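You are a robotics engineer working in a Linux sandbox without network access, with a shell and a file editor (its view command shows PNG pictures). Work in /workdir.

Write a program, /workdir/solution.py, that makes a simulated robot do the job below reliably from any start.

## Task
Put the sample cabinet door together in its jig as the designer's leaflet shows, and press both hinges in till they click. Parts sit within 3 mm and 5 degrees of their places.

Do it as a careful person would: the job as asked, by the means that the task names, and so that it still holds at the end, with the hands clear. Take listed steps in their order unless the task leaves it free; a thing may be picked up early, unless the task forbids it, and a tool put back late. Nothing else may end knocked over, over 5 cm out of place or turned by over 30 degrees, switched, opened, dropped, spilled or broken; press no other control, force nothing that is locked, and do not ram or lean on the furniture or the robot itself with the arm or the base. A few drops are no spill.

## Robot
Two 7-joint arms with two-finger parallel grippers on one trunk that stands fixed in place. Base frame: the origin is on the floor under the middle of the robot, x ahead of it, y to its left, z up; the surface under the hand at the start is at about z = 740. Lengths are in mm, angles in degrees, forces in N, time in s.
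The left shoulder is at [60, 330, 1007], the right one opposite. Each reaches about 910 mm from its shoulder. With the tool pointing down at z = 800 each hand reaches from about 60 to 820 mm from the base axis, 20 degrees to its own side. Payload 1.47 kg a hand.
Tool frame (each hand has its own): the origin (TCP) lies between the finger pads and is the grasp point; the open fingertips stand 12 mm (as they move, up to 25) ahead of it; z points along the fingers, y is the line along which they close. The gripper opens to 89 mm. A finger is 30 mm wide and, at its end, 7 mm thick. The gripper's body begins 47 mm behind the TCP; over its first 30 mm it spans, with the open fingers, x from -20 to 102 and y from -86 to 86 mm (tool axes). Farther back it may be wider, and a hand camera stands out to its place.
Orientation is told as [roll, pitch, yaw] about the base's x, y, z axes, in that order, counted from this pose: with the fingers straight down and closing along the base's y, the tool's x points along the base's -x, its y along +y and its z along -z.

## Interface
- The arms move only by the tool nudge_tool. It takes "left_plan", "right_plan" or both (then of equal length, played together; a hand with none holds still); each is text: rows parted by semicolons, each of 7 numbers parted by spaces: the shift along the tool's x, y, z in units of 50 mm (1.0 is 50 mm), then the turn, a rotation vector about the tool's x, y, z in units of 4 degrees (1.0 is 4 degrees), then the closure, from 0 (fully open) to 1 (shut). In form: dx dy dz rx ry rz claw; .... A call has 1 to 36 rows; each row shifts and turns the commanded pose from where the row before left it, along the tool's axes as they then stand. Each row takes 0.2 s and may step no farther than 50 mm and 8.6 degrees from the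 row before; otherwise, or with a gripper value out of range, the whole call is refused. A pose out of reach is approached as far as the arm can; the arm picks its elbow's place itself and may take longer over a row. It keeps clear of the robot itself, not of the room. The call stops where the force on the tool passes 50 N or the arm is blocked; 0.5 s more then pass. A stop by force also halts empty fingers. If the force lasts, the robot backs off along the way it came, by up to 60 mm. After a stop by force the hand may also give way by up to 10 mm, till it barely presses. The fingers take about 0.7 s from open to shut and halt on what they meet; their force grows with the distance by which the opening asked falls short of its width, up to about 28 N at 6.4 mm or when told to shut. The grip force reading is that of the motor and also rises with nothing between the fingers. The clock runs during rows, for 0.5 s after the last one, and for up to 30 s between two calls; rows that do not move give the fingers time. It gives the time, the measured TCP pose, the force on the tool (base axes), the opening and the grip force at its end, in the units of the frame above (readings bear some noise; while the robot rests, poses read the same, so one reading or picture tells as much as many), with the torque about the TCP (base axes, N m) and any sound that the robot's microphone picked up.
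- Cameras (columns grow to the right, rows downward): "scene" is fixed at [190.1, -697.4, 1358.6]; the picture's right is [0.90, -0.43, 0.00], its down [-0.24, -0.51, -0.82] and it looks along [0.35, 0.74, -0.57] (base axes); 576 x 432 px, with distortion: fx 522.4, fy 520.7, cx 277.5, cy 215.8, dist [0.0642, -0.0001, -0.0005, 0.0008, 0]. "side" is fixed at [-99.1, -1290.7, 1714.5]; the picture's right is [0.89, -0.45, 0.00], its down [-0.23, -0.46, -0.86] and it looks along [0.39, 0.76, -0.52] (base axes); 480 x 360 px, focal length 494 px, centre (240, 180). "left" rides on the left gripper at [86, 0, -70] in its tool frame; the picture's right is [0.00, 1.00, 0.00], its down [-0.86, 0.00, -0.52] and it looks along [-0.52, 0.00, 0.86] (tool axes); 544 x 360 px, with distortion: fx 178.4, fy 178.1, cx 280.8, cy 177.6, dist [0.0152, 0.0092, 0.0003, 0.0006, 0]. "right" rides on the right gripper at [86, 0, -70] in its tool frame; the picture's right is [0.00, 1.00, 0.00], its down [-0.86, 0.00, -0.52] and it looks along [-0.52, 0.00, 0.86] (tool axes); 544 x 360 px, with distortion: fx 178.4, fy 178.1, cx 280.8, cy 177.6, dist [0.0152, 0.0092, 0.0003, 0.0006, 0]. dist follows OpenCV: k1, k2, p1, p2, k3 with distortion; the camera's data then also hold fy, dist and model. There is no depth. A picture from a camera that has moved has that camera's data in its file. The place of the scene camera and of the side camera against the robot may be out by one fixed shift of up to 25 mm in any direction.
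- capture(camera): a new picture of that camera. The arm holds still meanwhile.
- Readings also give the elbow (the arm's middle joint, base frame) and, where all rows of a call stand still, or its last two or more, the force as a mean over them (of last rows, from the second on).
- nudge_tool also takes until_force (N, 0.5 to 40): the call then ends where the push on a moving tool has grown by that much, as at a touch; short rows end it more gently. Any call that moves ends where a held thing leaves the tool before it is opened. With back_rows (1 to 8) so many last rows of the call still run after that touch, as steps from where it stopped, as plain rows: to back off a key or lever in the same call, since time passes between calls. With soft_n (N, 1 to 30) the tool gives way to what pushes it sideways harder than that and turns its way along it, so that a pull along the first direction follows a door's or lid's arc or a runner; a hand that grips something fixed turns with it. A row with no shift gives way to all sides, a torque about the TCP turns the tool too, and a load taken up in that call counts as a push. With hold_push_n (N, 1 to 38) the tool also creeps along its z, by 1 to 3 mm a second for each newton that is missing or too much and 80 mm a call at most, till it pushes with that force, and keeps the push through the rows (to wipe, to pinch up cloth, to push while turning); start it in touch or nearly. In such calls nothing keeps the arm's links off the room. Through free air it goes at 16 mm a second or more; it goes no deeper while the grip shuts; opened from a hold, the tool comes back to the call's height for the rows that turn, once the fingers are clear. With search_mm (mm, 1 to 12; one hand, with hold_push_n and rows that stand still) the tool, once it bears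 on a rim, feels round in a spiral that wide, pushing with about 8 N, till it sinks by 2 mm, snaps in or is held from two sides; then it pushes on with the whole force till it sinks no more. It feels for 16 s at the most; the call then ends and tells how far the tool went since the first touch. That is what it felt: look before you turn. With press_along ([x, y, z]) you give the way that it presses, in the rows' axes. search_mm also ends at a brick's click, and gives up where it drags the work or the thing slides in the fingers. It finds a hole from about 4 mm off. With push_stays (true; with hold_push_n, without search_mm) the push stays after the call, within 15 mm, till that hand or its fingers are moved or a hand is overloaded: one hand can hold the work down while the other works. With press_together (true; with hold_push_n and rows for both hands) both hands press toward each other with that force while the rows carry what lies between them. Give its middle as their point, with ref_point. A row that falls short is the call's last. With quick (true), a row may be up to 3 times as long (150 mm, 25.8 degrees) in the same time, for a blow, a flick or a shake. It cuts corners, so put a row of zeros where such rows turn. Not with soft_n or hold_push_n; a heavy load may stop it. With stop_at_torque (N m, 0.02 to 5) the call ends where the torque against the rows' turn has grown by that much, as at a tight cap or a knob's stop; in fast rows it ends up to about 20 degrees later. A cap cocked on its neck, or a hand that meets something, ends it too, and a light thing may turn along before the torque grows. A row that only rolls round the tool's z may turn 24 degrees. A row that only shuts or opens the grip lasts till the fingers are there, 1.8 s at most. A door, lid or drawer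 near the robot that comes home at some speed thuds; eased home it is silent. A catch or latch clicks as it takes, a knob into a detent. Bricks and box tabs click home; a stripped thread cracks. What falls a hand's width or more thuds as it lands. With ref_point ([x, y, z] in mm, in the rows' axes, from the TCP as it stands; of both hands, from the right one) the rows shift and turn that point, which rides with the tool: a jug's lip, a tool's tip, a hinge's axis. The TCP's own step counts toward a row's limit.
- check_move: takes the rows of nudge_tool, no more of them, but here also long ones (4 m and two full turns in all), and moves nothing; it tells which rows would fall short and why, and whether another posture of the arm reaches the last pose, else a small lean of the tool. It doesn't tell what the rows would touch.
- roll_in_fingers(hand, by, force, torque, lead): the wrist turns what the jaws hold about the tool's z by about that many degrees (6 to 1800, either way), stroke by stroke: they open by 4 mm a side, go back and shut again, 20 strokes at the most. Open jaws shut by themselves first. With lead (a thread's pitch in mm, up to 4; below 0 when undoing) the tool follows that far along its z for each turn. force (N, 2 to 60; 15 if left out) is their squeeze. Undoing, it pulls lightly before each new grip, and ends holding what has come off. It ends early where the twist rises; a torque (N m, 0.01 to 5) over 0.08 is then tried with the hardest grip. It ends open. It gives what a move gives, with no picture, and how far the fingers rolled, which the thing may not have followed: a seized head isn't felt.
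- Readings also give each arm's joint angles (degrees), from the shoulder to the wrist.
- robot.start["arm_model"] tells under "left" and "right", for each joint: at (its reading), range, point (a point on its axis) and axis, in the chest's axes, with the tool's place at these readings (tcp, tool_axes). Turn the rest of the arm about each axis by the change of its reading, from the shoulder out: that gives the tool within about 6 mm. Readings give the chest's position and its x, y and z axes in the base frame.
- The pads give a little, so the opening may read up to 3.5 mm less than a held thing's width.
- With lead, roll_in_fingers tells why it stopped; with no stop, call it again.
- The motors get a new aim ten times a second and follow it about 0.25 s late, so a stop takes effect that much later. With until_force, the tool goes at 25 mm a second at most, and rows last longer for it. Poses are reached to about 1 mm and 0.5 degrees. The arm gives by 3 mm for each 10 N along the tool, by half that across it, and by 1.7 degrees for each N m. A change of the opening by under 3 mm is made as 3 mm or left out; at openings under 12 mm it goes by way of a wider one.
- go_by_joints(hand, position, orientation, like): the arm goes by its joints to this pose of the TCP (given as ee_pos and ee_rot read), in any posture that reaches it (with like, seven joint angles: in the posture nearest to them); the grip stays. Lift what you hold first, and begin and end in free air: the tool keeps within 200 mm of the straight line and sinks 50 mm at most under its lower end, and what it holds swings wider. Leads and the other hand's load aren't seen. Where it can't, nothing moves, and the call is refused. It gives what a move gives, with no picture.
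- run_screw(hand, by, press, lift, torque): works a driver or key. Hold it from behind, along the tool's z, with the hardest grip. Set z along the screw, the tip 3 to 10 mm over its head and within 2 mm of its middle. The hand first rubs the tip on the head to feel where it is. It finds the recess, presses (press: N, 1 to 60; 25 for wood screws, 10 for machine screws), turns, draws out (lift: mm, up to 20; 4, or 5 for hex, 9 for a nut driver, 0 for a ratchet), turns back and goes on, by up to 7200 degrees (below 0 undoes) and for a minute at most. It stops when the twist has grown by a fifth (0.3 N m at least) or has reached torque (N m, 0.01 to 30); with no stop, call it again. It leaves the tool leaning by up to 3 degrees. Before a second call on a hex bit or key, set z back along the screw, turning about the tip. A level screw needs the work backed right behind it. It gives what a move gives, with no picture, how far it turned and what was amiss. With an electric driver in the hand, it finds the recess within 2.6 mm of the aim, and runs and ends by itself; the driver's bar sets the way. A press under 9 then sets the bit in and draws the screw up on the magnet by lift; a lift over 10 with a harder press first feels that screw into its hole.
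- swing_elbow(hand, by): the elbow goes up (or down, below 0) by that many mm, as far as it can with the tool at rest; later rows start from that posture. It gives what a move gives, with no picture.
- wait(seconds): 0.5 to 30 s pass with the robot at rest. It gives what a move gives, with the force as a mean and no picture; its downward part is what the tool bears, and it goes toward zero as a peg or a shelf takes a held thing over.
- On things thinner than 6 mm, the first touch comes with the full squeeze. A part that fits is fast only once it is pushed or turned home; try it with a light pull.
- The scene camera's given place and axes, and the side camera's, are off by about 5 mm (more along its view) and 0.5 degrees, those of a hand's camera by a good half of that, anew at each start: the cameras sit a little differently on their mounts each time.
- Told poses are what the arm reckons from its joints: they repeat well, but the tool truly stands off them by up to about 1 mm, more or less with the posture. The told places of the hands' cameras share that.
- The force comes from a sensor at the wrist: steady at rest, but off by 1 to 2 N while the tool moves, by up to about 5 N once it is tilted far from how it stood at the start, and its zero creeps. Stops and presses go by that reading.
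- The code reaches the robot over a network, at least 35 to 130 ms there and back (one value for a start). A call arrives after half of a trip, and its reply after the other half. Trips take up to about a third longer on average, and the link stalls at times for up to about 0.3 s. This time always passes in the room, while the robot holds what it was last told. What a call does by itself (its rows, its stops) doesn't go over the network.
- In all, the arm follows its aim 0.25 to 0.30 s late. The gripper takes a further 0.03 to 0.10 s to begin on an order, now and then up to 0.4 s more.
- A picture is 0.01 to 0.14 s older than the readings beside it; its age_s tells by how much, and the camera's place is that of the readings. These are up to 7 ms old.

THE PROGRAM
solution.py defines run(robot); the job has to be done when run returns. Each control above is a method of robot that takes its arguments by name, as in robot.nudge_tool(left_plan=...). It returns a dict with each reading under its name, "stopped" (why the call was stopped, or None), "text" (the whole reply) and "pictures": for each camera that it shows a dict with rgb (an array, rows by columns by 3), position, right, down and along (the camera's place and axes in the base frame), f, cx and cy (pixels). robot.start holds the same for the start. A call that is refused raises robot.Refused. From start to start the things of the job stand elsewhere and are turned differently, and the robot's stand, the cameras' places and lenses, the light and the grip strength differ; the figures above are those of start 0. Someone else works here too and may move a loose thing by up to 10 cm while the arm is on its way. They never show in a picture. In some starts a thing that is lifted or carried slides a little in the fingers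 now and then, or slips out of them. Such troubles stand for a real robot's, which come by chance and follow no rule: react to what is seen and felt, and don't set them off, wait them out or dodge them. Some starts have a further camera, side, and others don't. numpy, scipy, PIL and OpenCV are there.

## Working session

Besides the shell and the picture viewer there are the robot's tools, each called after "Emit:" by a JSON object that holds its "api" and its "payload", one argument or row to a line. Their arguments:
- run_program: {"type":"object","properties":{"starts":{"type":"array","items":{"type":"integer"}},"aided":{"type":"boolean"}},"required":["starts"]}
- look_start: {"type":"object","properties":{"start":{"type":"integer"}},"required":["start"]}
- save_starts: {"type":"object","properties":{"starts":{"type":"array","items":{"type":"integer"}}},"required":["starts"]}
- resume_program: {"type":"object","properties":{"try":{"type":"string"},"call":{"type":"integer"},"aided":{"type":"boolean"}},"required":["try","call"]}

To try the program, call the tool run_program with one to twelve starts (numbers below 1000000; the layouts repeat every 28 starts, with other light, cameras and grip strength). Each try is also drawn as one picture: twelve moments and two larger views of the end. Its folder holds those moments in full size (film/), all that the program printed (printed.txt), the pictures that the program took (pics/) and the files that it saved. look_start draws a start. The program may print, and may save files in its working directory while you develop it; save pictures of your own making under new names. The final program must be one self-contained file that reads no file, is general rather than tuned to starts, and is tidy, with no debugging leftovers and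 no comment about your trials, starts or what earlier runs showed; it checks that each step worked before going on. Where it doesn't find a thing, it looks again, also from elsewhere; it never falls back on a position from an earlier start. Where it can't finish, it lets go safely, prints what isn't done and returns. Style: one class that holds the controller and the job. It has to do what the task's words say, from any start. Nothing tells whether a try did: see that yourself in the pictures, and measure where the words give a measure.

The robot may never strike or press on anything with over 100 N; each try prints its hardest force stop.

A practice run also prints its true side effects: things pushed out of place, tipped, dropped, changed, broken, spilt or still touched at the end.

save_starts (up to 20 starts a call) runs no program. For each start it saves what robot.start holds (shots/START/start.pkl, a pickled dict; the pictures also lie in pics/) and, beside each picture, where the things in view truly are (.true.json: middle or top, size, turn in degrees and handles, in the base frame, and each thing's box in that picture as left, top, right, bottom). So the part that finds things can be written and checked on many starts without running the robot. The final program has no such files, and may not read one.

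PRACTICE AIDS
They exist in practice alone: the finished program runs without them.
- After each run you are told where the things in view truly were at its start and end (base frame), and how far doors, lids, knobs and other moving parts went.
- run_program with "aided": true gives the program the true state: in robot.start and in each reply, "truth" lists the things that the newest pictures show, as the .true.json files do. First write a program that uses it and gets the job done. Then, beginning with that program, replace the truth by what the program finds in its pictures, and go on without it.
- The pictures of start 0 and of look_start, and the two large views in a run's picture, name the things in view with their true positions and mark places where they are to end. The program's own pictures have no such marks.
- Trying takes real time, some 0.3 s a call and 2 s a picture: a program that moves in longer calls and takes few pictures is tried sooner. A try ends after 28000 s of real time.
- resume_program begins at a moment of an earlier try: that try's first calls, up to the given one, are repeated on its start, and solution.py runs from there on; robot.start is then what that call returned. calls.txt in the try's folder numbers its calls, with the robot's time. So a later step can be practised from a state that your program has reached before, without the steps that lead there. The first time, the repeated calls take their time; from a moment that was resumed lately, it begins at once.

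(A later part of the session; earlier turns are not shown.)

```bash
cd /workdir && cat src/o_handle.py src/p_job.py src/q_hands.py
```

```text
    # ---- keeping track of the parts

    def screens(self, without=None):
        return np.concatenate([[self.jig @ BOARD], self.room[:1], shift(x=10) @ self.leaflet,
                               self.fixtures(), self.part_solids(without)])

    def loose(self, without=None):
        return [part for part in self.parts if not (part.seat or part.hand or part is without)]

    def look_from(self, points, direction, hands=None, in_the_way=NO_BOXES, nearest=140):
        """A close picture that shows the points from about that direction, or None."""
        middle, screens = np.mean(points, 0), np.concatenate([self.screens(), in_the_way])
        sights = unit(unit(direction) + 0.45 * self.random.uniform(-1, 1, (24, 3)))
        eyes = middle + sights * nearest * self.random.uniform(1, 1.65, (24, 1))
        eyes = [eye for eye in eyes if eye[2] > middle[2] + 30
                and hidden(eye, points, screens, -0.5).mean() < 0.35]
        lens, gripper = CAMERA_MOUNT[:3, 3], gripper_boxes(FULL_OPENING)[:-2]
        for hand in hands or self.hands_for(middle) if eyes else ():
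            outward = unit(np.cross(middle - self.shoulder(hand), Z))
            turns = [turn(outward, lean) @ turn(Z, yaw) @ pose(rotation=TOOL_DOWN) @ pose(-lens)
                     for lean in (0, 20, 40) for yaw in range(0, 360, 30)]
            tools = np.array([pose(eye) @ lean for eye in eyes for lean in turns])
            local = apply(inverse(tools), points).reshape(-1, 3)
            flat = apply(inverse(CAMERA_MOUNT), local)
            shown = (np.abs(flat[:, :2]) < flat[:, 2:] * (1.2, 0.85)).all(1) & ~hidden(lens, local, gripper, 2)
            tools = tools[shown.reshape(len(tools), -1).all(1)]
            room = box_gaps(tools[:, None] @ gripper_sweep(FULL_OPENING, 0), 0, self.obstacles(), 16.0)
            tools = tools[room.min(1) > 15]
            if len(tools) and self.make_ready(hand, FULL_OPENING):
                offsets = apply(tools, lens) - middle
                if self.reach_any(hand, tools, np.linalg.norm(offsets, axis=1) / 30
                                  + 5 * np.linalg.norm(unit(offsets) - unit(direction), axis=1)) is not None:
                    return self.snap(hand)
        return None

    def refit(self, part, views, slack, reaches=(4, 3, 2, 2)):
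        """The part's pose as the views show it, and how well they bear it out."""
        views, screens = views_for(part.shape, views), self.screens(without=part)
        frame = fit_pose(views, part.shape, part.pose, screens, slack, reaches)
        score = support(views, part.shape, frame, screens, 1.5)[0]
        return settled(views, part.shape, frame, self.jig, screens), score

    def fit_grip(self, part, views, slides, slack):
        """The held part's likeliest pose from each of the slides in the fingers, and its support."""
        shape, screens, tool = part.shape, self.screens(), self.tool(part.hand)
        raw = views[-1]
        views, closing = views_for(shape, views), np.abs(part.grip[1, :3])
        slack = (0.4 + np.multiply(slack[0], 1 - closing), 0.3 + slack[1] * closing)
        fits = [fit_pose(views, shape, tool @ shift(x, 0, z) @ turn(Y, angle) @ part.grip, screens, slack,
                         (8, 5, 3, 2)) for x, z, angle in slides]
        scores = [support(views, shape, fit, screens)[0] + 0.05 * (not any(slide))
                  for fit, slide in zip(fits, slides)]
        frame = fits[np.argmax(scores)]
        self.note("grip%d" % len(views), max(scores), twist_between(tool @ part.grip, frame) * (1, 1, 1, 57, 57, 57), self.truth(part, frame), view=raw, part=part, frame=frame)
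        return frame, max(scores)

    def check_grip(self, part, view, doubtful=False):
        """Measures how the part sits in the fingers; tells if the pictures show it there.

        The hand's own camera cannot tell how far off a slat or a hinge is, only whether it is
        still in place. If the part seems to have slid, the other hand's camera looks from the side.
        """
        shape, believed, views = part.shape, self.held_pose(part), [view]
        edge_on = shape is SLAT and abs(part.grip[1, 0]) > 0.7
        if edge_on:
            paint = top_colour(view, shape, believed)
            painted = SimpleNamespace(**{**vars(view), "paint": paint if paint.any() else None})
            frame, score = self.fit_grip(part, [painted], SLIDES[:1], ((0, 4, 0), 0))
        else:
            frame, score = self.fit_grip(part, views, SLIDES[:7], (5, 6))
        corners = box_edges(shape.solids[0]).reshape(-1, 3)

        def moved():
            return np.linalg.norm(apply(frame, corners) - apply(believed, corners), axis=1).max()

        if doubtful or score < 0.3 or moved() > 3.5:
            beside = self.look_at_load(part)
            if beside is not None:
                views.append(beside)
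                frame, score = self.fit_grip(part, views, SLIDES, (6, 8))
            doubtful = moved() > 2
        if not doubtful and (shape is SLAT or shape is HINGE or held_by_edges(part)):
            frame = believed
        if score < 0.3:
            return False
        part.pose, part.grip = frame, inverse(view.tool) @ frame
        self.study(part, views)
        view.gripper = np.concatenate([view.gripper, frame @ shape.solids])
        return True

    def look_at_load(self, part):
        """A picture of the held part from the side, taken by the other hand, or None."""
        tool, watcher = self.tool(part.hand), other_hand(part.hand)
        gripper = tool @ gripper_boxes(self.opening(part.hand))
        body = self.held_pose(part) @ part.shape.solids[0]
        points = apply(body, list(itertools.product((-1, 1), repeat=3)))
        toward = unit((self.shoulder(watcher) - tool[:3, 3]) * (1, 1, 0))
        side = tool[:3, 1] * np.sign(tool[:3, 1] @ toward)
        view = self.look_from(points, side + 0.5 * toward + 0.6 * Z, [watcher], gripper, 180)
        if view is not None:
            view.gripper = np.concatenate([view.gripper, gripper])
        self.park(watcher)
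        return view

    def sight(self, seat, views):
        """The jig's pose that lays the seat's mouth on the pictures; None if it is not there."""
        built = [inverse(self.jig) @ part.pose @ part.shape.screens for part in self.parts if part.seat]
        loose = [part.pose @ part.shape.solids for part in self.loose()]
        guide = SimpleNamespace(outline=seat.guide.outline, screens=np.concatenate([JIG.solids, *built]))
        screens = np.concatenate([NO_BOXES, *loose])
        jig = fit_pose(views, guide, self.jig, screens, ((1.5, 1.5, 0.5), (0.05, 0.05, 0.2)), (4, 3, 2, 2))
        score, count = support(views, guide, jig, screens)
        self.note("sight", score, count, apply(jig, seat.mouth) - apply(self.jig, seat.mouth), np.degrees(twist_between(self.jig, jig)[5]), view=views[-1], shapes=[(guide, jig)])
        if count < 12:
            return self.jig
        return jig if score > 0.35 else None

    def shows(self, part, views):
        return self.refit(part, views, (1, 0.7), (3, 2))[1] > 0.4

    def look_in_seat(self, seat, views):
        """The pose of a part that sits in the seat or is on its way in, or None."""
        shape, screens = seat.shape, self.screens()
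        views = views_for(shape, nearest_views(views, apply(self.jig, seat.mouth), 6))
        frames = [shift(z=height) @ self.jig @ seat.frame for height in np.arange(0, seat.depth + 2, 3)]
        frame = max(frames, key=lambda guess: support(views, shape, guess, screens, 2.0)[0])
        frame = fit_pose(views, shape, frame, screens, (2, 2), (3, 2, 2))
        self.note("in seat", seat.name, likelihood(views, shape, frame, screens))
        return frame if likelihood(views, shape, frame, screens) > SURE else None

    def take_stock(self, views):
        """Finds all the parts in the views; what was learnt of those that have not moved is kept."""
        known, self.views = [part for part in self.parts if not part.refuted], views
        gone = [part.seat.step for part in known if part.seat and part.shape.name in (RAIL.name, STILE.name)
                and not self.shows(part, views)]
        self.parts = [part for part in known if part.seat and part.seat.step < min(gone, default=99)]
        for seat in self.open_seats() if known else ():
            self.add_part(seat.shape, self.look_in_seat(seat, views), known)
        for shape in (STILE, SLAT, RAIL, HINGE):
            expected = [part.pose for part in known if part.shape is shape]
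            for frame in find_parts(views, shape, self.missing(shape), self.jig, self.screens(),
                                    expected or self.jig @ RACK_PLACES[:6 * (shape is SLAT)]):
                self.add_part(shape, frame, known)
        for part in self.loose():
            if part.shape is SLAT or not part.signs.any():
                self.study(part, views)
        self.note("stock", [(part.shape.name, part.pose[:3, 3].round(), part.signs) for part in self.parts if not part.seat])

    def add_part(self, shape, frame, known):
        if frame is not None:
            signs = [part.signs for part in known if part.shape is shape
                     and np.all(np.less(apart(part.pose, frame), (5, 10)))]
            self.parts.append(SimpleNamespace(
                shape=shape, pose=frame, views=nearest_views(self.views, frame[:3, 3], 3),
                signs=sum(signs[:1], np.zeros(2)), hand=None, grip=None, width=None, seat=None,
                pressed=False, handy=False, refuted=False))

    def missing(self, shape):
        return sum(seat.shape is shape for seat in SEATS) - sum(part.shape is shape for part in self.parts)

    def empty_seats(self):
        filled = {part.seat.name for part in self.parts if part.seat}
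        return [seat for seat in SEATS if seat.name not in filled]

    def open_seats(self):
        """The empty seats of the first step that is not finished."""
        empty = self.empty_seats()
        return [seat for seat in empty if seat.step == empty[0].step]

    def study(self, part, views):
        """Adds up what the views tell of the part's colour, its grooves or its screw."""
        screens = self.screens(without=part)
        if part.shape is SLAT:
            part.signs += paint_shares(views, SLAT, part.pose, screens)
        elif part.shape is HINGE:
            part.signs += sum(screw_signs(view, part.pose, screens) for view in views)
        else:
            solids = np.concatenate([screens, part.pose @ part.shape.solids])
            for view in views:
                trust = np.clip((support([view], part.shape, part.pose, screens)[0] - 0.45) / 0.25, 0, 1)
                part.signs += trust * groove_signs(view, as_rail(part), solids)

    def reading_of(self, part):
        """The part's kind, the turn that sets its frame the right way round, and how sure that is."""
        if part.shape is SLAT:
            return PAINTS[SLAT.name][part.signs.argmax()], np.eye(4), np.inf
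        if part.shape is not RAIL:
            return part.shape.name, turn(Y, 180 * (part.signs[0] > part.signs[1])), 0.6 * np.ptp(part.signs)
        wanted = [seat.kind for seat in self.empty_seats() if seat.shape is RAIL]
        signs = [part.signs] + [other.signs.clip(-2, 2) for other in self.loose(part) if other.shape is RAIL]
        signs += [np.zeros(2)] * (len(wanted) - len(signs))
        grooves = np.array([(1, 1), (-1, 1), (1, -1)]) / 2
        scores = np.full(3, -np.inf)
        for kinds in itertools.product(range(3), repeat=len(signs)):
            if kinds.count(0) == wanted.count("middle"):
                scores[kinds[0]] = max(scores[kinds[0]], (grooves[list(kinds)] * signs).sum())
        best = scores.argmax()
        return "end" if best else "middle", turn(Z, 180 * (best == 2)), np.ptp(np.sort(scores)[1:])

    def examine(self, part, both=False):
        """Looks at a part's sides, or a hinge's ends, till it is clear which is which, or both are seen."""
        for index in np.tile(np.argsort(np.abs(part.signs)), 2):
            if (abs(part.signs[index]) / 2 if both else self.reading_of(part)[2]) > CERTAIN:
                continue
            side, frame = 2 * index - 1, as_rail(part)
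            if part.shape is HINGE:
                points, normal = [(x, y, side * 17) for x in (-3, 3) for y in (-3, 3)], side * Z
            else:
                points, normal = [(x, side * 23, z) for x in (-5, 5) for z in (-30, 0, 30)], side * Y
            view = self.look_from(apply(frame, points), frame[:3, :3] @ normal + 0.8 * Z)
            if view is not None:
                frame, score = self.refit(part, part.views + [view], (1.5, 2))
                if score > LIKELY:
                    part.pose, part.views = frame, part.views + [view]
                    self.study(part, [view])
                self.note("examine", side, score, part.signs, view=view, part=part, frame=frame)

    # ---- handling

    def holding(self, hand, width, askew=2.5):
        return width - 5 < self.opening(hand) < width + askew

    def held_pose(self, part):
        return self.tool(part.hand) @ part.grip

    def go_near(self, hand, target, joints):
        """Travels to the target in the posture that is nearest to these joints."""
        joints, arrived = solve_joints(self.arms[hand], target[None], joints[None])
        return arrived[0] and self.travel(hand, joints[0])

    def carry(self, part, frame, step=10.0, **options):
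        """Moves the held part straight to this pose; tells if the call stopped."""
        return self.slide(part.hand, frame @ inverse(part.grip), step, **options)

    def pick(self, plan):
        """Takes hold of the part and lifts it; tells if that worked."""
        hand, part, grasp, views = plan.hand, plan.part, plan.grasp, []
        if not (self.make_ready(hand, plan.opening)
                and self.go_near(hand, grasp @ shift(z=-APPROACH), plan.pick_joints)):
            return False
        for back in (APPROACH / 2, 0):
            views.append(self.snap(hand))
            frame, score = self.refit(part, views, (2, 2.5))
            yaw = np.degrees(part.pose[:3, :3] @ twist_between(part.pose, frame)[3:])[2]
            self.note("pick", back, score, frame[:3, 3] - part.pose[:3, 3], yaw, view=views[-1], part=part, frame=frame)
            grasp = pose(frame[:3, 3]) @ turn(Z, yaw) @ pose(-part.pose[:3, 3]) @ plan.grasp
            part.refuted = score < 0.45 or self.refit(part, views[-1:], (2, 2.5))[1] < 0.3
            if part.refuted:
                return False
            if self.slide(hand, grasp @ shift(z=-back), 4, until_force=6):
                if apart(self.tool(hand), grasp)[0] > 3:
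                    return False
                self.slide(hand, self.tool(hand) @ shift(z=-2.5), 2)
        self.set_opening(hand, 0)
        if not self.holding(hand, plan.width, 6):
            self.set_opening(hand, plan.opening)
            return False
        part.hand, part.grip, part.width, self.held[hand] = hand, plan.grip, plan.width, part
        plan.grasp = self.aim(hand)
        caught = self.slide(hand, shift(z=LIFT) @ plan.grasp, 5, until_force=12)
        return not caught and self.holding(hand, plan.width)

    def line_up(self, plan):
        """Brings the part over its goal and gives the goal as the camera sees it there, or None."""
        hand, part, goal = plan.hand, plan.part, plan.goal
        jig, views, over = self.jig, [], shift(z=goal.depth + HOVER) @ goal.frame
        if not self.go_near(hand, over @ inverse(part.grip), plan.place_joints):
            return None
        for height in (HOVER / 3, 4):
            views.append(self.snap(hand))
            if not self.check_grip(part, views[-1], held_by_edges(part) and len(views) == 1):
                return None
            if goal.seat is not None:
                jig, plan.goal = self.sight(goal.seat, views), self.clear_goal(part, goal)
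                if jig is None or plan.goal is None:
                    plan.goal = goal
                    return None
            frame = jig @ inverse(self.jig) @ plan.goal.frame
            if self.carry(part, shift(z=plan.goal.depth + height) @ frame, 4, until_force=6):
                return None
        return frame

    def clear_goal(self, part, goal):
        """The goal, or the lowest above it, that the gripper has room for as it now holds the part."""
        seat, gripper = goal.seat, inverse(part.grip) @ gripper_boxes(part.width)
        for short in np.arange(goal.short, seat.depth - seat.lead - 4):
            raised = make_goal(goal.home, goal.cost, seat, short)
            if box_gaps(raised.frame @ gripper, (raised.depth + 4) * Z, self.obstacles()).min() > 0.5:
                return raised
        return None

    def feel_down(self, plan, frame):
        """Lowers the part by feel and gives the height by which it stays short of the frame.

        The hand gives way to side forces; where the part lands on a ledge, it tries beside that.
        """
        hand, part, goal = plan.hand, plan.part, plan.goal
        mouth = goal.depth - (0 if goal.seat is None else goal.seat.lead)
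        firm = 3.0 if part.shape is SLAT else 7.0
        rest, dodges = self.force(hand), DODGES[part.shape.name] if goal.seat else []
        give, dodge, height, left, stalls, tried = np.zeros(3), np.eye(4), mouth - 2, np.inf, 0, 0
        for _ in range(90):
            stopped = self.carry(part, pose(give + height * Z) @ frame @ dodge, 2, until_force=firm + 7)
            if not self.holding(hand, plan.width):
                return np.inf
            push, left = self.force(hand) - rest, (self.held_pose(part) - frame)[2, 3]
            self.note("feel", height, left, push, give[:2], stopped)
            if left < (3 if push[2] > 2.5 or stopped else 0.5 if goal.short else -3):
                break
            side = push * (1, 1, 0) * (np.abs(push) > 0.7)
            give = (give + (0.35 * side).clip(-0.8, 0.8)).clip(-4, 4)
            if push[2] < firm and not stopped:
                height = max(height - 25, 8) if 10.5 < height < mouth - 6 else height - 2.3
                stalls = 0
            elif side.any() and stalls < 2:
                stalls += 1
            elif tried < (len(dodges) if left > mouth - 6 else min(2, len(dodges))):
                self.slide(hand, shift(z=2.5) @ self.tool(hand), 2)
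                if left > mouth - 6:
                    self.check_grip(part, self.snap(hand), left > mouth + 2 or tried == len(dodges) - 3)
                    give = np.zeros(3)
                (x, y, yaw), tried = dodges[tried], tried + 1
                height, dodge = (self.held_pose(part) - frame)[2, 3], shift(x, y) @ turn(Z, yaw)
                self.carry(part, pose(give + height * Z) @ frame @ dodge, 1, until_force=firm + 7)
                height, stalls = left - 2, 0
            else:
                break
        return left

    def let_go(self, part):
        hand, part.pose = part.hand, self.held_pose(part)
        self.set_opening(hand, max(self.opening(hand), part.width) + FINGER_PLAY)
        part.hand = self.held[hand] = None
        self.withdraw(hand)

    def set_down(self, part):
        """Lowers a part that is still in the fingers till it touches something, and lets go."""
        if self.opening(part.hand) > 2:
            self.slide(part.hand, shift(z=-400) @ self.aim(part.hand), 12, until_force=3)
        self.let_go(part)

    def put_back(self, plan):
        """Returns a part that is still in the fingers to where it was taken from, and lets go."""
        hand, part = plan.hand, plan.part
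        if self.opening(hand) > 2 and self.go_near(hand, shift(z=LIFT) @ plan.grasp, plan.pick_joints):
            self.slide(hand, shift(z=-5) @ plan.grasp, 2, until_force=3)
            self.let_go(part)
        else:
            self.set_down(part)

    def poise(self, part, tools, costs, hover, way=0.0):
        """Brings shut fingers to the hover from one of the poses, with room to go the way from it.

        Gives the hand and that pose, or None twice.
        """
        obstacles = self.obstacles(without=part)
        for sweep in (hover, way):
            costs = costs + room_costs(tools, 0, sweep, obstacles)
            tools, costs = tools[np.isfinite(costs)], costs[np.isfinite(costs)]
        for hand in self.hands_for(part.pose[:3, 3]):
            near = np.flatnonzero(within_reach(self.arms[hand], tools))
            best = near[np.argsort(costs[near])[:200]]
            if len(best):
                totals = costs[best] + self.reach_costs(hand, tools[best], (
                    lambda low: pose(hover) @ low, lambda low: pose(way) @ low))[0]
                if np.isfinite(totals).any() and self.make_ready(hand, 0):
                    index = self.reach_any(hand, pose(hover) @ tools[best], totals)
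                    if index is not None:
                        return hand, tools[best[index]]
        return None, None

    def bear_down(self, hand, tool, height, force):
        """Lowers the hand from that height over the pose till it pushes so hard or hears a click."""
        self.slide(hand, shift(z=height) @ tool, 4, until_force=3)
        rest, heard = self.force(hand), len(self.clicks)
        for _ in range(60):
            push, left = (self.force(hand) - rest)[2], (self.tool(hand) - tool)[2, 3]
            self.note("press", left, self.force(hand) - rest)
            if (push > force or left < -6 or len(self.clicks) > heard
                    or self.slide(hand, shift(z=-3) @ self.aim(hand), 1.5)):
                break

    def press(self, part, goal):
        """Pushes the part home with the shut fingers; gives how far above its place it stays."""
        above = (part.pose - goal.home)[2, 3]
        top = np.r_[part.pose[:2, 3], np.abs((goal.home @ part.shape.solids)[:, 2]).sum(1).max()]
        hand, tool = self.poise(part, *tip_poses([top], (0, 5, 10)), (above + LIFT) * Z)
        if hand is None:
            return np.inf
        self.bear_down(hand, tool, above + 6, PUSHES[part.shape.name])
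        left = (self.tool(hand) - tool)[2, 3]
        self.slide(hand, shift(z=above + LIFT) @ tool, 5)
        return left

    def push_along(self, part, way):
        """Pushes the part that way from behind; tells if the fingers had room for it."""
        line = part.pose[:3, 3] - np.outer(range(0, 240, 2), unit(way))
        gaps = box_distance(line[:, None] + np.outer(range(0, 61, 10), Z), part.pose @ part.shape.solids, 20)
        points = [line[np.argmax(gaps.min(1) > 18)] + aside * np.cross(Z, unit(way)) + up * Z
                  for aside in (0, -8, 8) for up in (-2, 1, 4)]
        stroke = way + 8 * unit(way)
        hand, tool = self.poise(part, *tip_poses(points, (0, 15, 30)), LIFT * Z, stroke)
        if hand is None:
            return False
        self.note("shove push", part.shape.name, way, hand)
        if not self.slide(hand, tool, 4, until_force=3):
            self.slide(hand, pose(stroke) @ tool, 4, until_force=6)
        self.slide(hand, pose(LIFT * Z - 4 * unit(way)) @ self.tool(hand), 5)
        return True

    def drag_along(self, part, way):
        """Bears on the part's top and draws or tips it that way; tells if the fingers had room.

        Steeply leaning fingers have to touch with their lowest corner, or the part slips from under them.
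        """
        body, eye = part.pose @ part.shape.solids[:1], part.pose[:3, 3] + 1000 * Z
        length = body[0, :3, box_parts(body)[2].argmax()]
        sights = unit(part.pose[:3, 3] + np.outer((0, -0.3, 0.3, -0.6, 0.6), length) - eye)
        tops = eye + sights * (first_hits(eye, sights, body)[0][:, None] - 2)
        tools, costs = tip_poses(tops, (0, 15, 30, 45))
        touches = np.array(list(itertools.product((-11, -8, 0, 8, 11), (-5, 0, 5))))
        slopes = tools[:, 2, :2] @ touches.T
        hang = slopes - slopes.min(1, keepdims=True)
        firm = (hang < 1) | (tools[:, 2, 2:3] < -0.95)
        hand, tool = self.poise(part, (tools[:, None] @ [shift(-x, -y) for x, y in touches])[firm],
                                (costs[:, None] + hang + ((touches / 7.5) ** 4).sum(1))[firm],
                                LIFT * Z + 25 * unit(way), way)
        if hand is None:
            return False
        self.note("shove drag", part.shape.name, way, hand)
        self.bear_down(hand, tool, 14, 3)
        self.slide(hand, pose(way) @ self.aim(hand), 3, until_force=8)
        self.slide(hand, shift(z=LIFT) @ self.tool(hand), 5)
        return True

    def shove(self, part):
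        """Moves a part that no grip suits into the open, by the means not tried last if it can."""
        ways = self.open_ways(part)
        for means in sorted((self.push_along, self.drag_along), key=lambda means: means == self.last_means):
            for way in ways[:30]:
                if means(part, way):
                    part.pose, self.last_means = pose(way) @ part.pose, means
                    return True
        return False
```

```bash
cd /workdir && python3 final.py && cat src/b_geom.py src/c_arm.py src/d_vision.py
```

```text
LEFT 523 def make_shape(solids, edges, spacing, **details):
LEFT 527 "outline": lambda eye: samples, **details})
2547 lines; over 120: [] over 110: 5


# ------------------------------------------------------------------------------------ geometry

def pose(position=(0, 0, 0), rotation=None):
    result = np.eye(4)
    result[:3, 3] = position
    if rotation is not None:
        result[:3, :3] = rotation
    return result


def shift(x=0.0, y=0.0, z=0.0):
    return pose((x, y, z))


def turn(axis, degrees):
    return pose(rotation=Rotation.from_rotvec(np.multiply(axis, degrees), degrees=True).as_matrix())


def inverse(frame):
    return np.linalg.inv(frame)


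def apply(frame, points):
    """Points moved by one pose, or by each of a stack of poses."""
    points = np.asarray(points, float)
    origin = frame[..., :3, 3] if points.ndim == 1 else frame[..., None, :3, 3]
    return points @ np.swapaxes(frame[..., :3, :3], -1, -2) + origin


def unit(vector):
    vector = np.asarray(vector, float)
    return vector / np.linalg.norm(vector, axis=-1, keepdims=True).clip(1e-9)


def twisted(frame, twist):
    """The pose shifted along, and turned (radians) about, its own axes."""
    return frame @ pose(twist[:3], Rotation.from_rotvec(twist[3:]).as_matrix())


def twist_between(start, end):
    step = inverse(start) @ end
    return np.r_[step[:3, 3], Rotation.from_matrix(step[:3, :3]).as_rotvec()]


def apart(first, second):
    """Distance and angle (degrees) between two poses."""
    twist = twist_between(first, second)
    return np.linalg.norm(twist[:3]), np.degrees(np.linalg.norm(twist[3:]))


def box(x, y, z):
    """A box from its ranges along the axes; a single number is a range either side of zero."""
    spans = np.array([(-span, span) if np.isscalar(span) else span for span in (x, y, z)], float)
    return pose(spans.mean(1), np.diag(np.abs(spans[:, 1] - spans[:, 0]) / 2))


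def box_parts(boxes):
    half = np.linalg.norm(boxes[..., :3, :3], axis=-2)
    return boxes[..., :3, 3], boxes[..., :3, :3] / half[..., None, :], half


def box_skin(boxes, spacing):
    """Points that cover the faces of the boxes."""
    points = []
    for solid in boxes:
        half = box_parts(solid)[2]
        ticks = [np.linspace(-1, 1, int(np.ceil(2 * h / spacing)) + 1) for h in half]
        grid = np.stack(np.meshgrid(*ticks), -1).reshape(-1, 3)
        points.append(apply(solid, grid[np.abs(grid).max(1) == 1]))
    return np.concatenate(points)


def box_distance(points, boxes, limit):
    """Each point's signed distance to the nearest box, told no farther than the limit."""
    flat = np.ascontiguousarray(points.reshape(-1, 3).T, np.float32)
    nearest = np.full(flat.shape[1], limit, np.float32)
    low, high = flat.min(1), flat.max(1)
    for centre, axes, half in zip(*box_parts(boxes)):
        extent = np.abs(axes) @ half + limit
        if (centre - extent > high).any() or (centre + extent < low).any():
            continue
        near = np.flatnonzero(flat[2] < np.float32(centre[2] + extent[2]))
        for axis in (1, 0):
            near = near[np.abs(flat[axis, near] - np.float32(centre[axis])) < extent[axis]]
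        over = np.abs(axes.T @ (flat[:, near] - centre[:, None])) - half[:, None]
        distance = np.linalg.norm(over.clip(0), axis=0) + over.max(0, initial=-np.inf).clip(max=0)
        nearest[near] = np.minimum(nearest[near], distance)
    return nearest.reshape(points.shape[:-1])


def box_gaps(movers, sweeps, boxes, limit=12.0):
    """How far each mover stays from the boxes at least, while it is shifted by its sweep."""
    sweeps = np.broadcast_to(sweeps, movers.shape[:-2] + (3,)).reshape(-1, 3, 1) / 2
    flat = movers.reshape(-1, 4, 4)[:, :3]
    spans = np.concatenate([flat[..., :3], sweeps, flat[..., 3:] + sweeps], 2).T.astype(np.float32, order="C")
    extents = np.abs(spans[:4]).sum(0) + limit
    low, high = spans[4] - extents, spans[4] + extents
    lowest, highest = low.min(1, initial=np.inf), high.max(1, initial=-np.inf)
    gaps = np.full(len(flat), limit)
    first, second = np.triu_indices(4, 1)
    for centre, axes, half in zip(*(values.astype(np.float32) for values in box_parts(boxes))):
        bottom, top = centre - np.abs(axes) @ half, centre + np.abs(axes) @ half
        if (bottom > highest).any() or (top < lowest).any():
            continue
        near = np.flatnonzero(((low < top[:, None]) & (high > bottom[:, None])).all(0) & (gaps > 0))
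        local = axes.T @ spans[..., near]
        edges, offsets = local[:4], local[4] - (centre @ axes)[:, None]
        beyond = np.abs(offsets) - half[:, None]
        faces = (beyond - np.abs(edges).sum(0)).max(0)
        open_cases = (faces < gaps[near]) & (beyond.max(0) > 0) & ((beyond > -50).sum(0) > 1)
        edges, offsets = edges[..., open_cases], offsets[:, open_cases]
        normals = np.concatenate([np.cross(edges[first], edges[second], axis=1)]
                                 + [np.cross(axis, edges, axisb=1, axisc=1) for axis in np.float32([X, Y, Z])])
        reach = half @ np.abs(normals) + sum(np.abs((normals * edge).sum(1)) for edge in edges)
        others = (np.abs((normals * offsets).sum(1)) - reach) / np.sqrt((normals ** 2).sum(1) + 1e-6)
        faces[open_cases] = np.maximum(faces[open_cases], others.max(0))
        gaps[near] = np.minimum(gaps[near], faces)
    return gaps.reshape(movers.shape[:-2])


def shrunk(boxes, by):
    _, axes, half = box_parts(boxes)
    result = boxes.copy()
    result[..., :3, :3] = axes * (half - by).clip(0.5)[..., None, :]
    return result


def hidden(eye, points, boxes, grow=0.0):
    """Which points the boxes hide from the eye."""
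    if not len(boxes) or not len(points):
        return np.zeros(len(points), bool)
    centre, axes, half = box_parts(boxes)
    start = np.einsum("bi,bij->bj", eye - centre, axes)[:, :, None]
    way = np.swapaxes(axes, 1, 2) @ (points - eye).T
    way[np.abs(way) < 1e-9] = 1e-9
    middle, spread = -start / way, (half + grow)[:, :, None] / np.abs(way)
    enter, leave = (middle - spread).max(1), (middle + spread).min(1)
    return ((enter < leave) & (enter < 1) & (enter > 0)).any(0)


def first_hits(eye, sights, boxes):
    """How far each line of sight goes before it meets a box, and the index of that box."""
    depths, hits = np.full(len(sights), 2000, np.float32), np.full(len(sights), len(boxes))
    for index, (centre, axes, half) in enumerate(zip(*box_parts(boxes))):
        ways = np.float32(axes.T @ sights.T)
        ways[np.abs(ways) < 1e-9] = 1e-9
        middle = np.float32((centre - eye) @ axes)[:, None] / ways
        spread = np.float32(half)[:, None] / np.abs(ways)
        enter, leave = (middle - spread).max(0), (middle + spread).min(0)
        nearer = (enter < leave) & (enter > 0) & (enter < depths)
        depths[nearer], hits[nearer] = enter[nearer], index
    return depths, hits


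def box_edges(solid, top_only=False):
    corners = np.array(list(itertools.product((-1, 1), repeat=3)))
    pairs = [(a, b) for a, b in itertools.combinations(corners, 2)
             if (a != b).sum() == 1 and (not top_only or a[2] == b[2] == 1)]
    return apply(solid, np.reshape(pairs, (-1, 3))).reshape(-1, 2, 3)


def edge_samples(edges, spacing):
    """Points along the edges, clear of their ends, with the edges' directions."""
    points, tangents = [], []
    for start, end in edges:
        count = max(1, round(np.linalg.norm(end - start) / spacing))
        points.append(start + ((np.arange(count) + 1) / (count + 1))[:, None] * (end - start))
        tangents.append(np.tile(unit(end - start), (count, 1)))
    return np.concatenate(points), np.concatenate(tangents)


def other_hand(hand):
    return HANDS[1 - HANDS.index(hand)]


# ------------------------------------------------------------------------------------- the arms

# Balls that fill the links of the upright right arm: joints before the link, middle from the
# shoulder, radius. The left arm is its mirror image.
LINK_BALLS = np.array([
    (0, 0, 0, -200, 62), (0, 0, 0, -100, 55), (1, 0, 0, 0, 58), (2, 0, 70, 0, 52),
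    (2, 0, 70, 90, 50), (2, 0, 10, 140, 52), (3, 0, 0, 200, 52), (3, 45, 55, 250, 48),
    (3, 52, 55, 293, 48), (4, 52, -10, 293, 48), (4, 52, -78, 293, 46), (4, 15, -78, 345, 44),
    (4, -25, -70, 400, 46), (4, -25, 0, 415, 50), (5, -25, 0, 490, 47), (5, -25, -45, 545, 40),
    (5, -25, -58, 590, 36), (5, -25, -55, 635, 42), (6, -25, 5, 635, 46), (6, -65, 0, 635, 46),
    (6, -101, 0, 625, 47), (6, -101, 0, 680, 44), (7, -101, 0, 720, 48)], float)
JOINT_WEIGHTS = np.array([1.5, 1.5, 1.2, 1.2, 0.7, 0.7, 0.3])
ARM_REACH = 649.0
WRIST_LENGTH, WRIST_OFFSET = 247.0, 76.0
FULL_OPENING = 88.8
CAMERA_MOUNT = pose((86.2, 0, -69.9), Rotation.from_euler("ZX", (90, -31.14), degrees=True).as_matrix())


def fingertip(opening):
    """How far the fingertips stand ahead of the TCP."""
    return np.sqrt(55.0 ** 2 - (opening / 2 - 9) ** 2) - 29.9


def gripper_boxes(opening):
    """The gripper in its tool frame: the two pads first, the camera last."""
    gap, tip = opening / 2, fingertip(opening)
    fingers = [((-15, 15), (gap, gap + 7), (tip - 38, tip)),
               ((-12, 12), (gap + 5, gap + 9.5), (tip - 38, tip - 9)),
               ((-15, 15), (gap - 1, gap + 21), (tip - 62, tip - 36)),
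               ((-9, 9), (gap + 10, gap + 32), (tip - 70, tip - 52)),
               ((-9, 9), (40, 52 + 0.77 * gap), (-90, tip - 63))]
    solids = [box(x, np.multiply(side, y), z) for x, y, z in fingers for side in (-1, 1)]
    return np.array(solids + [
        box(21, 50, (-80, -47)), box(31, 50, (-115, -80)), box(38, 48, (-150, -115)),
        box((-59, -30), 16, (-135, -87)), box((30, 85), 7, (-140, -85)),
        CAMERA_MOUNT @ box(14, 13, (-28, 0))])


def gripper_sweep(first, last):
    """The room that the gripper needs while its opening goes from one width to another."""
    openings = np.linspace(first, last, 2 + int(abs(last - first) / 30))
    return np.concatenate([gripper_boxes(opening)[:10] for opening in openings[1:]] + [gripper_boxes(first)])


def arm_model(told, chest, mirrored):
    axes = unit(told["axis"])
    cross = np.swapaxes(np.cross(axes[:, None], np.eye(3)), 1, 2)
    left, _, right = np.linalg.svd(np.transpose(told["tool_axes"]))
    arm = SimpleNamespace(
        at=np.array(told["at"]), range=np.array(told["range"]), axes=axes, cross=cross,
        points=np.add(told["point"], chest), tool=pose(np.add(told["tcp"], chest), left @ right),
        sign=-1.0 if mirrored else 1.0, ball_links=LINK_BALLS[:, 0].astype(int))
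    upright = link_frames(arm, np.zeros((1, 7)))[0, arm.ball_links]
    middles = arm.points[0] + LINK_BALLS[:, 1:4] * (1, arm.sign, 1)
    arm.balls = np.einsum("bij,bj->bi", inverse(upright), np.c_[middles, np.ones(len(middles))])
    return arm


def link_frames(arm, joints):
    """For each posture, how the base and each of the seven links has moved from the told one."""
    angles = np.radians(joints - arm.at)[..., None, None]
    rotations = (np.eye(3) + np.sin(angles) * arm.cross
                 + (1 - np.cos(angles)) * (arm.cross @ arm.cross))
    frames = np.tile(np.eye(4), (len(joints), 8, 1, 1))
    frames[:, 1:, :3, :3] = rotations
    frames[:, 1:, :3, 3] = arm.points - np.einsum("njab,jb->nja", rotations, arm.points)
    for link in range(2, 8):
        frames[:, link] = frames[:, link - 1] @ frames[:, link]
    return frames


def tool_poses(arm, joints):
    return link_frames(arm, joints)[:, 7] @ arm.tool


def link_balls(arm, joints):
    frames = link_frames(arm, joints)[:, arm.ball_links, :3]
    return np.einsum("nbij,bj->nbi", frames, arm.balls)


def tool_and_jacobian(arm, joints):
    """The tool's poses and their Jacobians, with 300 mm counted as one radian."""
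    frames = link_frames(arm, joints)
    tool = frames[:, 7] @ arm.tool
    axes = np.einsum("njab,jb->nja", frames[:, :7, :3, :3], arm.axes)
    points = np.einsum("njab,jb->nja", frames[:, :7, :3, :3], arm.points) + frames[:, :7, :3, 3]
    linear = np.cross(axes, tool[:, None, :3, 3] - points) / 300
    return tool, np.swapaxes(np.concatenate([linear, axes], 2), 1, 2)


def solve_joints(arm, targets, seeds, rounds=45):
    """Damped least squares from each seed to its target: the postures, and which arrived."""
    joints = np.array(seeds, float)
    arrived = np.zeros(len(joints), bool)
    for _ in range(rounds):
        busy = np.flatnonzero(~arrived)
        if not len(busy):
            break
        tool, jacobian = tool_and_jacobian(arm, joints[busy])
        goal = targets[busy]
        error = np.c_[(goal[:, :3, 3] - tool[:, :3, 3]) / 300, Rotation.from_matrix(
            goal[:, :3, :3] @ np.swapaxes(tool[:, :3, :3], 1, 2)).as_rotvec()]
        arrived[busy] = np.linalg.norm(error, axis=1) < 1e-3
        transposed = np.swapaxes(jacobian, 1, 2)
        step = (transposed @ np.linalg.solve(jacobian @ transposed + 1e-3 * np.eye(6),
                                             error[..., None]))[..., 0]
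        step *= np.minimum(1, 0.4 / np.abs(step).max(1, keepdims=True).clip(1e-9))
        joints[busy] = np.clip(joints[busy] + np.degrees(step),
                               arm.range[:, 0] + 6, arm.range[:, 1] - 6)
    return joints, arrived


def within_reach(arm, targets):
    """A quick test: whether the wrist could lie within the arm's length of the shoulder."""
    along = targets[:, :3, 2]
    offset = targets[:, :3, 3] - WRIST_LENGTH * along - arm.points[0]
    ahead = np.einsum("ni,ni->n", offset, along)
    aside = np.linalg.norm(offset - ahead[:, None] * along, axis=1)
    return np.hypot(ahead, aside - WRIST_OFFSET) < ARM_REACH - 4


def posture_seeds(arm, targets):
    """Elbow-up postures to start from, several for each target."""
    wrist = targets[:, :3, 3] - WRIST_LENGTH * targets[:, :3, 2] - arm.points[0]
    heading = arm.sign * np.degrees(np.arctan2(wrist[:, 1], wrist[:, 0]))
    shapes = np.array([(-0.7 * elbow, 25, elbow, 100, roll, bend, 0) for elbow in (0, -35, 35)
                       for roll, bend in ((0, 60), (0, -35), (105, 70), (-105, 70))], float)
    seeds = np.tile(shapes, (len(targets), 1, 1))
    seeds[..., 0] += heading[:, None]
    tools = tool_poses(arm, seeds.reshape(-1, 7)).reshape(len(targets), -1, 4, 4)
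    left = np.swapaxes(tools[..., :3, :3], -1, -2) @ targets[:, None, :3, :3]
    roll = np.arctan2(left[..., 1, 0] - left[..., 0, 1], left[..., 0, 0] + left[..., 1, 1])
    seeds[..., 6] = np.clip(arm.sign * np.degrees(roll), -160, 160)
    return seeds


def posture_cost(arm, joints):
    """Small for postures far from the joints' ends and from singularities, elbow up."""
    spare = np.minimum(joints - arm.range[:, 0], arm.range[:, 1] - joints)
    weakest = np.linalg.svd(tool_and_jacobian(arm, joints)[1], compute_uv=False)[:, -1]
    return ((((28 - spare).clip(0) / 12) ** 2).sum(1) + ((0.2 - weakest).clip(0) / 0.08) ** 2
            + (joints[:, 2] / 50) ** 2)


# --------------------------------------------------------------------------------------- seeing

# The outline of one open finger as its hand's camera sees it, in the tool's frame.
FINGER_OUTLINE = np.array([
    ((-14.1, 44.4, -20), (-14.1, 44.4, 7)), ((-11, 44.4, 9.8), (11, 44.4, 9.8)),
    ((14, 47.4, 11.2), (14, 50.9, 11.2)), ((15, 52.1, 2), (15, 52.1, 9)),
    ((12, 55.2, -22), (12, 55.2, -2))])


def make_view(picture, hand, tool, mount, opening):
    """A hand camera's picture, with the boxes of the gripper that stands in it."""
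    image = np.asarray(picture["rgb"], np.float32)
    return SimpleNamespace(
        hand=hand, paint=None, image=image * np.float32(200 / np.percentile(image.max(2), 97)),
        tool=tool, camera=tool @ mount, gripper=tool @ gripper_boxes(opening)[:-2],
        focal=np.array([picture["f"], picture.get("fy", picture["f"])]),
        centre=np.array([picture["cx"], picture["cy"]]),
        distortion=np.array(picture.get("dist", np.zeros(5)), float))


def project(view, points):
    """The pixels of points; those behind or far beside the camera fall outside the picture."""
    local = (points - view.camera[:3, 3]) @ view.camera[:3, :3]
    depth = local[..., 2].clip(1e-3)
    x, y = (local[..., 0] / depth).clip(-3, 3), (local[..., 1] / depth).clip(-3, 3)
    k1, k2, p1, p2, k3 = view.distortion
    square = x * x + y * y
    radial = 1 + square * (k1 + square * (k2 + square * k3))
    return view.centre + view.focal * np.stack([
        x * radial + 2 * p1 * x * y + p2 * (square + 2 * x * x),
        y * radial + 2 * p2 * x * y + p1 * (square + 2 * y * y)], -1)


def undistort(view, pixels):
    """Pixels as points on the plane one unit ahead of the camera."""
    matrix = np.array([(view.focal[0], 0, view.centre[0]), (0, view.focal[1], view.centre[1]), Z])
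    pixels = np.asarray(pixels, float).reshape(-1, 1, 2)
    return cv2.undistortPoints(pixels, matrix, view.distortion).reshape(-1, 2)


def rays(view, pixels):
    flat = undistort(view, pixels)
    return unit(np.c_[flat, np.ones(len(flat))] @ view.camera[:3, :3].T)


def colours(view, pixels):
    grid = np.asarray(pixels, np.float32).reshape(len(pixels), -1, 2)
    values = cv2.remap(view.image, grid, None, cv2.INTER_CUBIC, borderMode=cv2.BORDER_REPLICATE)
    return values.reshape(pixels.shape[:-1] + (3,))


def visible(view, points, solids):
    """Which points the picture shows, with the solids and the gripper in the way."""
    pixels = project(view, points)
    seen = ((pixels > 3) & (pixels < np.array(view.image.shape[1::-1]) - 4)).all(1)
    eye = view.camera[:3, 3]
    seen[seen] = ~hidden(eye, points[seen], view.gripper, grow=1.0)
    seen[seen] = ~hidden(eye, points[seen], solids, grow=-0.25)
    return seen


def edge_matches(view, points, tangents, reach):
    """Searches the picture across each model edge, up to reach pixels either way.

    Gives the pixels that each point moves across its edge per mm along the base's axes, and the
    offsets and weights of the three strongest edges found there. In a view with a paint, only
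    edges that have this colour on one side count.
    """
    pixels = project(view, points[:, None] + np.r_[np.zeros((1, 3)), np.eye(3) * 0.1])
    slopes = (pixels[:, 1:] - pixels[:, :1]) / 0.1
    along = unit(np.einsum("ni,nij->nj", tangents, slopes))
    across = along[:, ::-1] * (1, -1)
    steps = np.arange(-reach - 1.5, reach + 1.51, 0.5)
    strips = colours(view, pixels[:, 0, None, None] + steps[:, None] * across[:, None, None]
                     + np.array([-1.5, 0, 1.5])[:, None, None] * along[:, None, None])
    profile = strips.mean(1)
    rise = (profile[:, 4:] + profile[:, 3:-1] - profile[:, 1:-3] - profile[:, :-4]) / 3
    slant = np.linalg.norm(strips[:, 2, 2:-2] - strips[:, 0, 2:-2], axis=-1) / 3
    strength = np.linalg.norm(rise, axis=-1)
    before, middle, after = strength[:, :-2], strength[:, 1:-1], strength[:, 2:]
    peaks = np.where((middle > before) & (middle >= after), middle - 1.5 * slant[:, 1:-1], 0)
    if view.paint is not None:
        painted = (warmth(profile) / warmth(view.paint) > 0.5) & (profile[..., 1] > 0.6 * view.paint[1])
        peaks = peaks * (painted[:, :-6] | painted[:, 6:])
    offsets = steps[3:-3] + 0.25 * (before - after) / np.minimum(before - 2 * middle + after, -1e-6)
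    best = np.argsort(-peaks, axis=1)[:, :3]
    peaks = (np.take_along_axis(peaks, best, 1) - 2).clip(0)
    offsets = np.where(peaks > 0, np.take_along_axis(offsets, best, 1), 99)
    return np.einsum("nij,nj->ni", slopes, across), offsets, peaks / (peaks + 10)


def twist_slopes(frame, points, slopes):
    """How the edge offsets change with a twist of the frame that carries the points."""
    moment = np.cross(points - frame[:3, 3], slopes)
    return np.c_[slopes @ frame[:3, :3], moment @ frame[:3, :3]]


def robust_step(design, offsets, weights, spread, prior_step, prior_sigma):
    """The change that lays most model edges on picture edges, narrowing in from the spread."""
    step = np.zeros(design.shape[1])
    for sigma in spread * np.array([1, 1, 0.7, 0.5, 0.5]):
        misses = offsets - (design @ step)[:, None]
        belief = weights * np.exp(-0.5 * (misses / sigma) ** 2)
        belief *= weights / (belief.sum(1, keepdims=True) + 0.1) / (1 + sigma ** 2)
        information = design.T @ (design * belief.sum(1)[:, None]) + np.diag(prior_sigma ** -2.0)
        pull = design.T @ (belief * misses).sum(1) + (prior_step - step) / prior_sigma ** 2
        step += np.linalg.solve(information, pull)
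    return step


def shape_matches(view, shape, frame, solids, reach):
    """The shape's edge points that the view shows, and their matches in it."""
    points, tangents = shape.outline(apply(inverse(frame), view.camera[:3, 3]))
    points, tangents = apply(frame, points), tangents @ frame[:3, :3].T
    seen = visible(view, points, np.concatenate([solids, frame @ shape.screens]))
    if seen.sum() < 3:
        return np.zeros((0, 3)), np.zeros((0, 3)), np.zeros((0, 3)), np.zeros((0, 3))
    return (points[seen], *edge_matches(view, points[seen], tangents[seen], reach))


def fit_pose(views, shape, frame, solids, slack=(20, 20), reaches=(8, 4, 2, 2)):
    """Lays the shape on the pictures' edges. Slack is how far (mm, degrees) it may be off."""
    start = frame
    sigma = np.r_[np.broadcast_to(slack[0], 3), np.radians(np.broadcast_to(slack[1], 3))]
    for reach in reaches:
        matches = [shape_matches(view, shape, frame, solids, reach) for view in views]
        points, slopes, offsets, weights = map(np.concatenate, zip(*matches))
        frame = twisted(frame, robust_step(twist_slopes(frame, points, slopes), offsets, weights,
                                           reach / 2, twist_between(frame, start), sigma))
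    return frame


def support(views, shape, frame, solids, tolerance=1.0):
    """The share of the shape's visible edge points that lie on edges, and their number."""
    matches = [shape_matches(view, shape, frame, solids, 2) for view in views]
    _, _, offsets, weights = map(np.concatenate, zip(*matches))
    hits = ((np.abs(offsets) < tolerance) * (2 * weights).clip(0, 1)).max(1, initial=0)
    return hits.sum() / max(len(hits), 20), len(hits)


def calibrate(views, shape, frame, solids):
    """Fits a fixed shape together with the way each hand's camera sits on its mount.

    The shape settles how the cameras are turned, the open fingers how they are shifted.
    """
    mounts, start = dict.fromkeys(HANDS, CAMERA_MOUNT), frame
    fingers, directions = edge_samples(np.r_[FINGER_OUTLINE, FINGER_OUTLINE * (1, -1, 1)], 3)
    sigma = np.r_[[20, 20, 2], np.radians([0.1, 0.1, 3]), np.tile([3] * 3 + [0.005] * 3, 2)]
    for stage, reach in enumerate((8, 6, 4, 6, 4, 3, 2, 2)):
        rows = []
        for view in views:
            view.camera = view.tool @ mounts[view.hand]
            matches = [(1, *shape_matches(view, shape, frame, solids, reach))]
            if stage > 2:
                points = apply(view.tool, fingers)
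                matches.append((0, points, *edge_matches(
                    view, points, directions @ view.tool[:3, :3].T, reach)))
            for on_shape, points, slopes, offsets, weights in matches:
                mount = -twist_slopes(view.camera, points, slopes)
                rows.append((np.hstack([on_shape * twist_slopes(frame, points, slopes)]
                                       + [mount * (hand == view.hand) for hand in HANDS]),
                             offsets, weights))
        back = [twist_between(frame, start)] + [
            twist_between(mounts[hand], CAMERA_MOUNT) for hand in HANDS]
        step = robust_step(*map(np.concatenate, zip(*rows)), reach / 2, np.concatenate(back), sigma)
        frame = twisted(frame, step[:6])
        for hand, twist in zip(HANDS, step[6:].reshape(2, 6)):
            mounts[hand] = twisted(mounts[hand], twist)
    for view in views:
        view.camera = view.tool @ mounts[view.hand]
    return frame, mounts


def plan_view(view, frame, x_range, y_range, step):
    """The picture laid on the frame's xy plane, rows along x, and where it covers that plane."""
    x, y = np.meshgrid(np.arange(*x_range, step), np.arange(*y_range, step), indexing="ij")
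    points = apply(frame, np.stack([x, y, np.zeros(x.shape)], -1).reshape(-1, 3))
    image = colours(view, project(view, points).reshape(x.shape + (2,)))
    return image, visible(view, points, NO_BOXES).reshape(x.shape)
```

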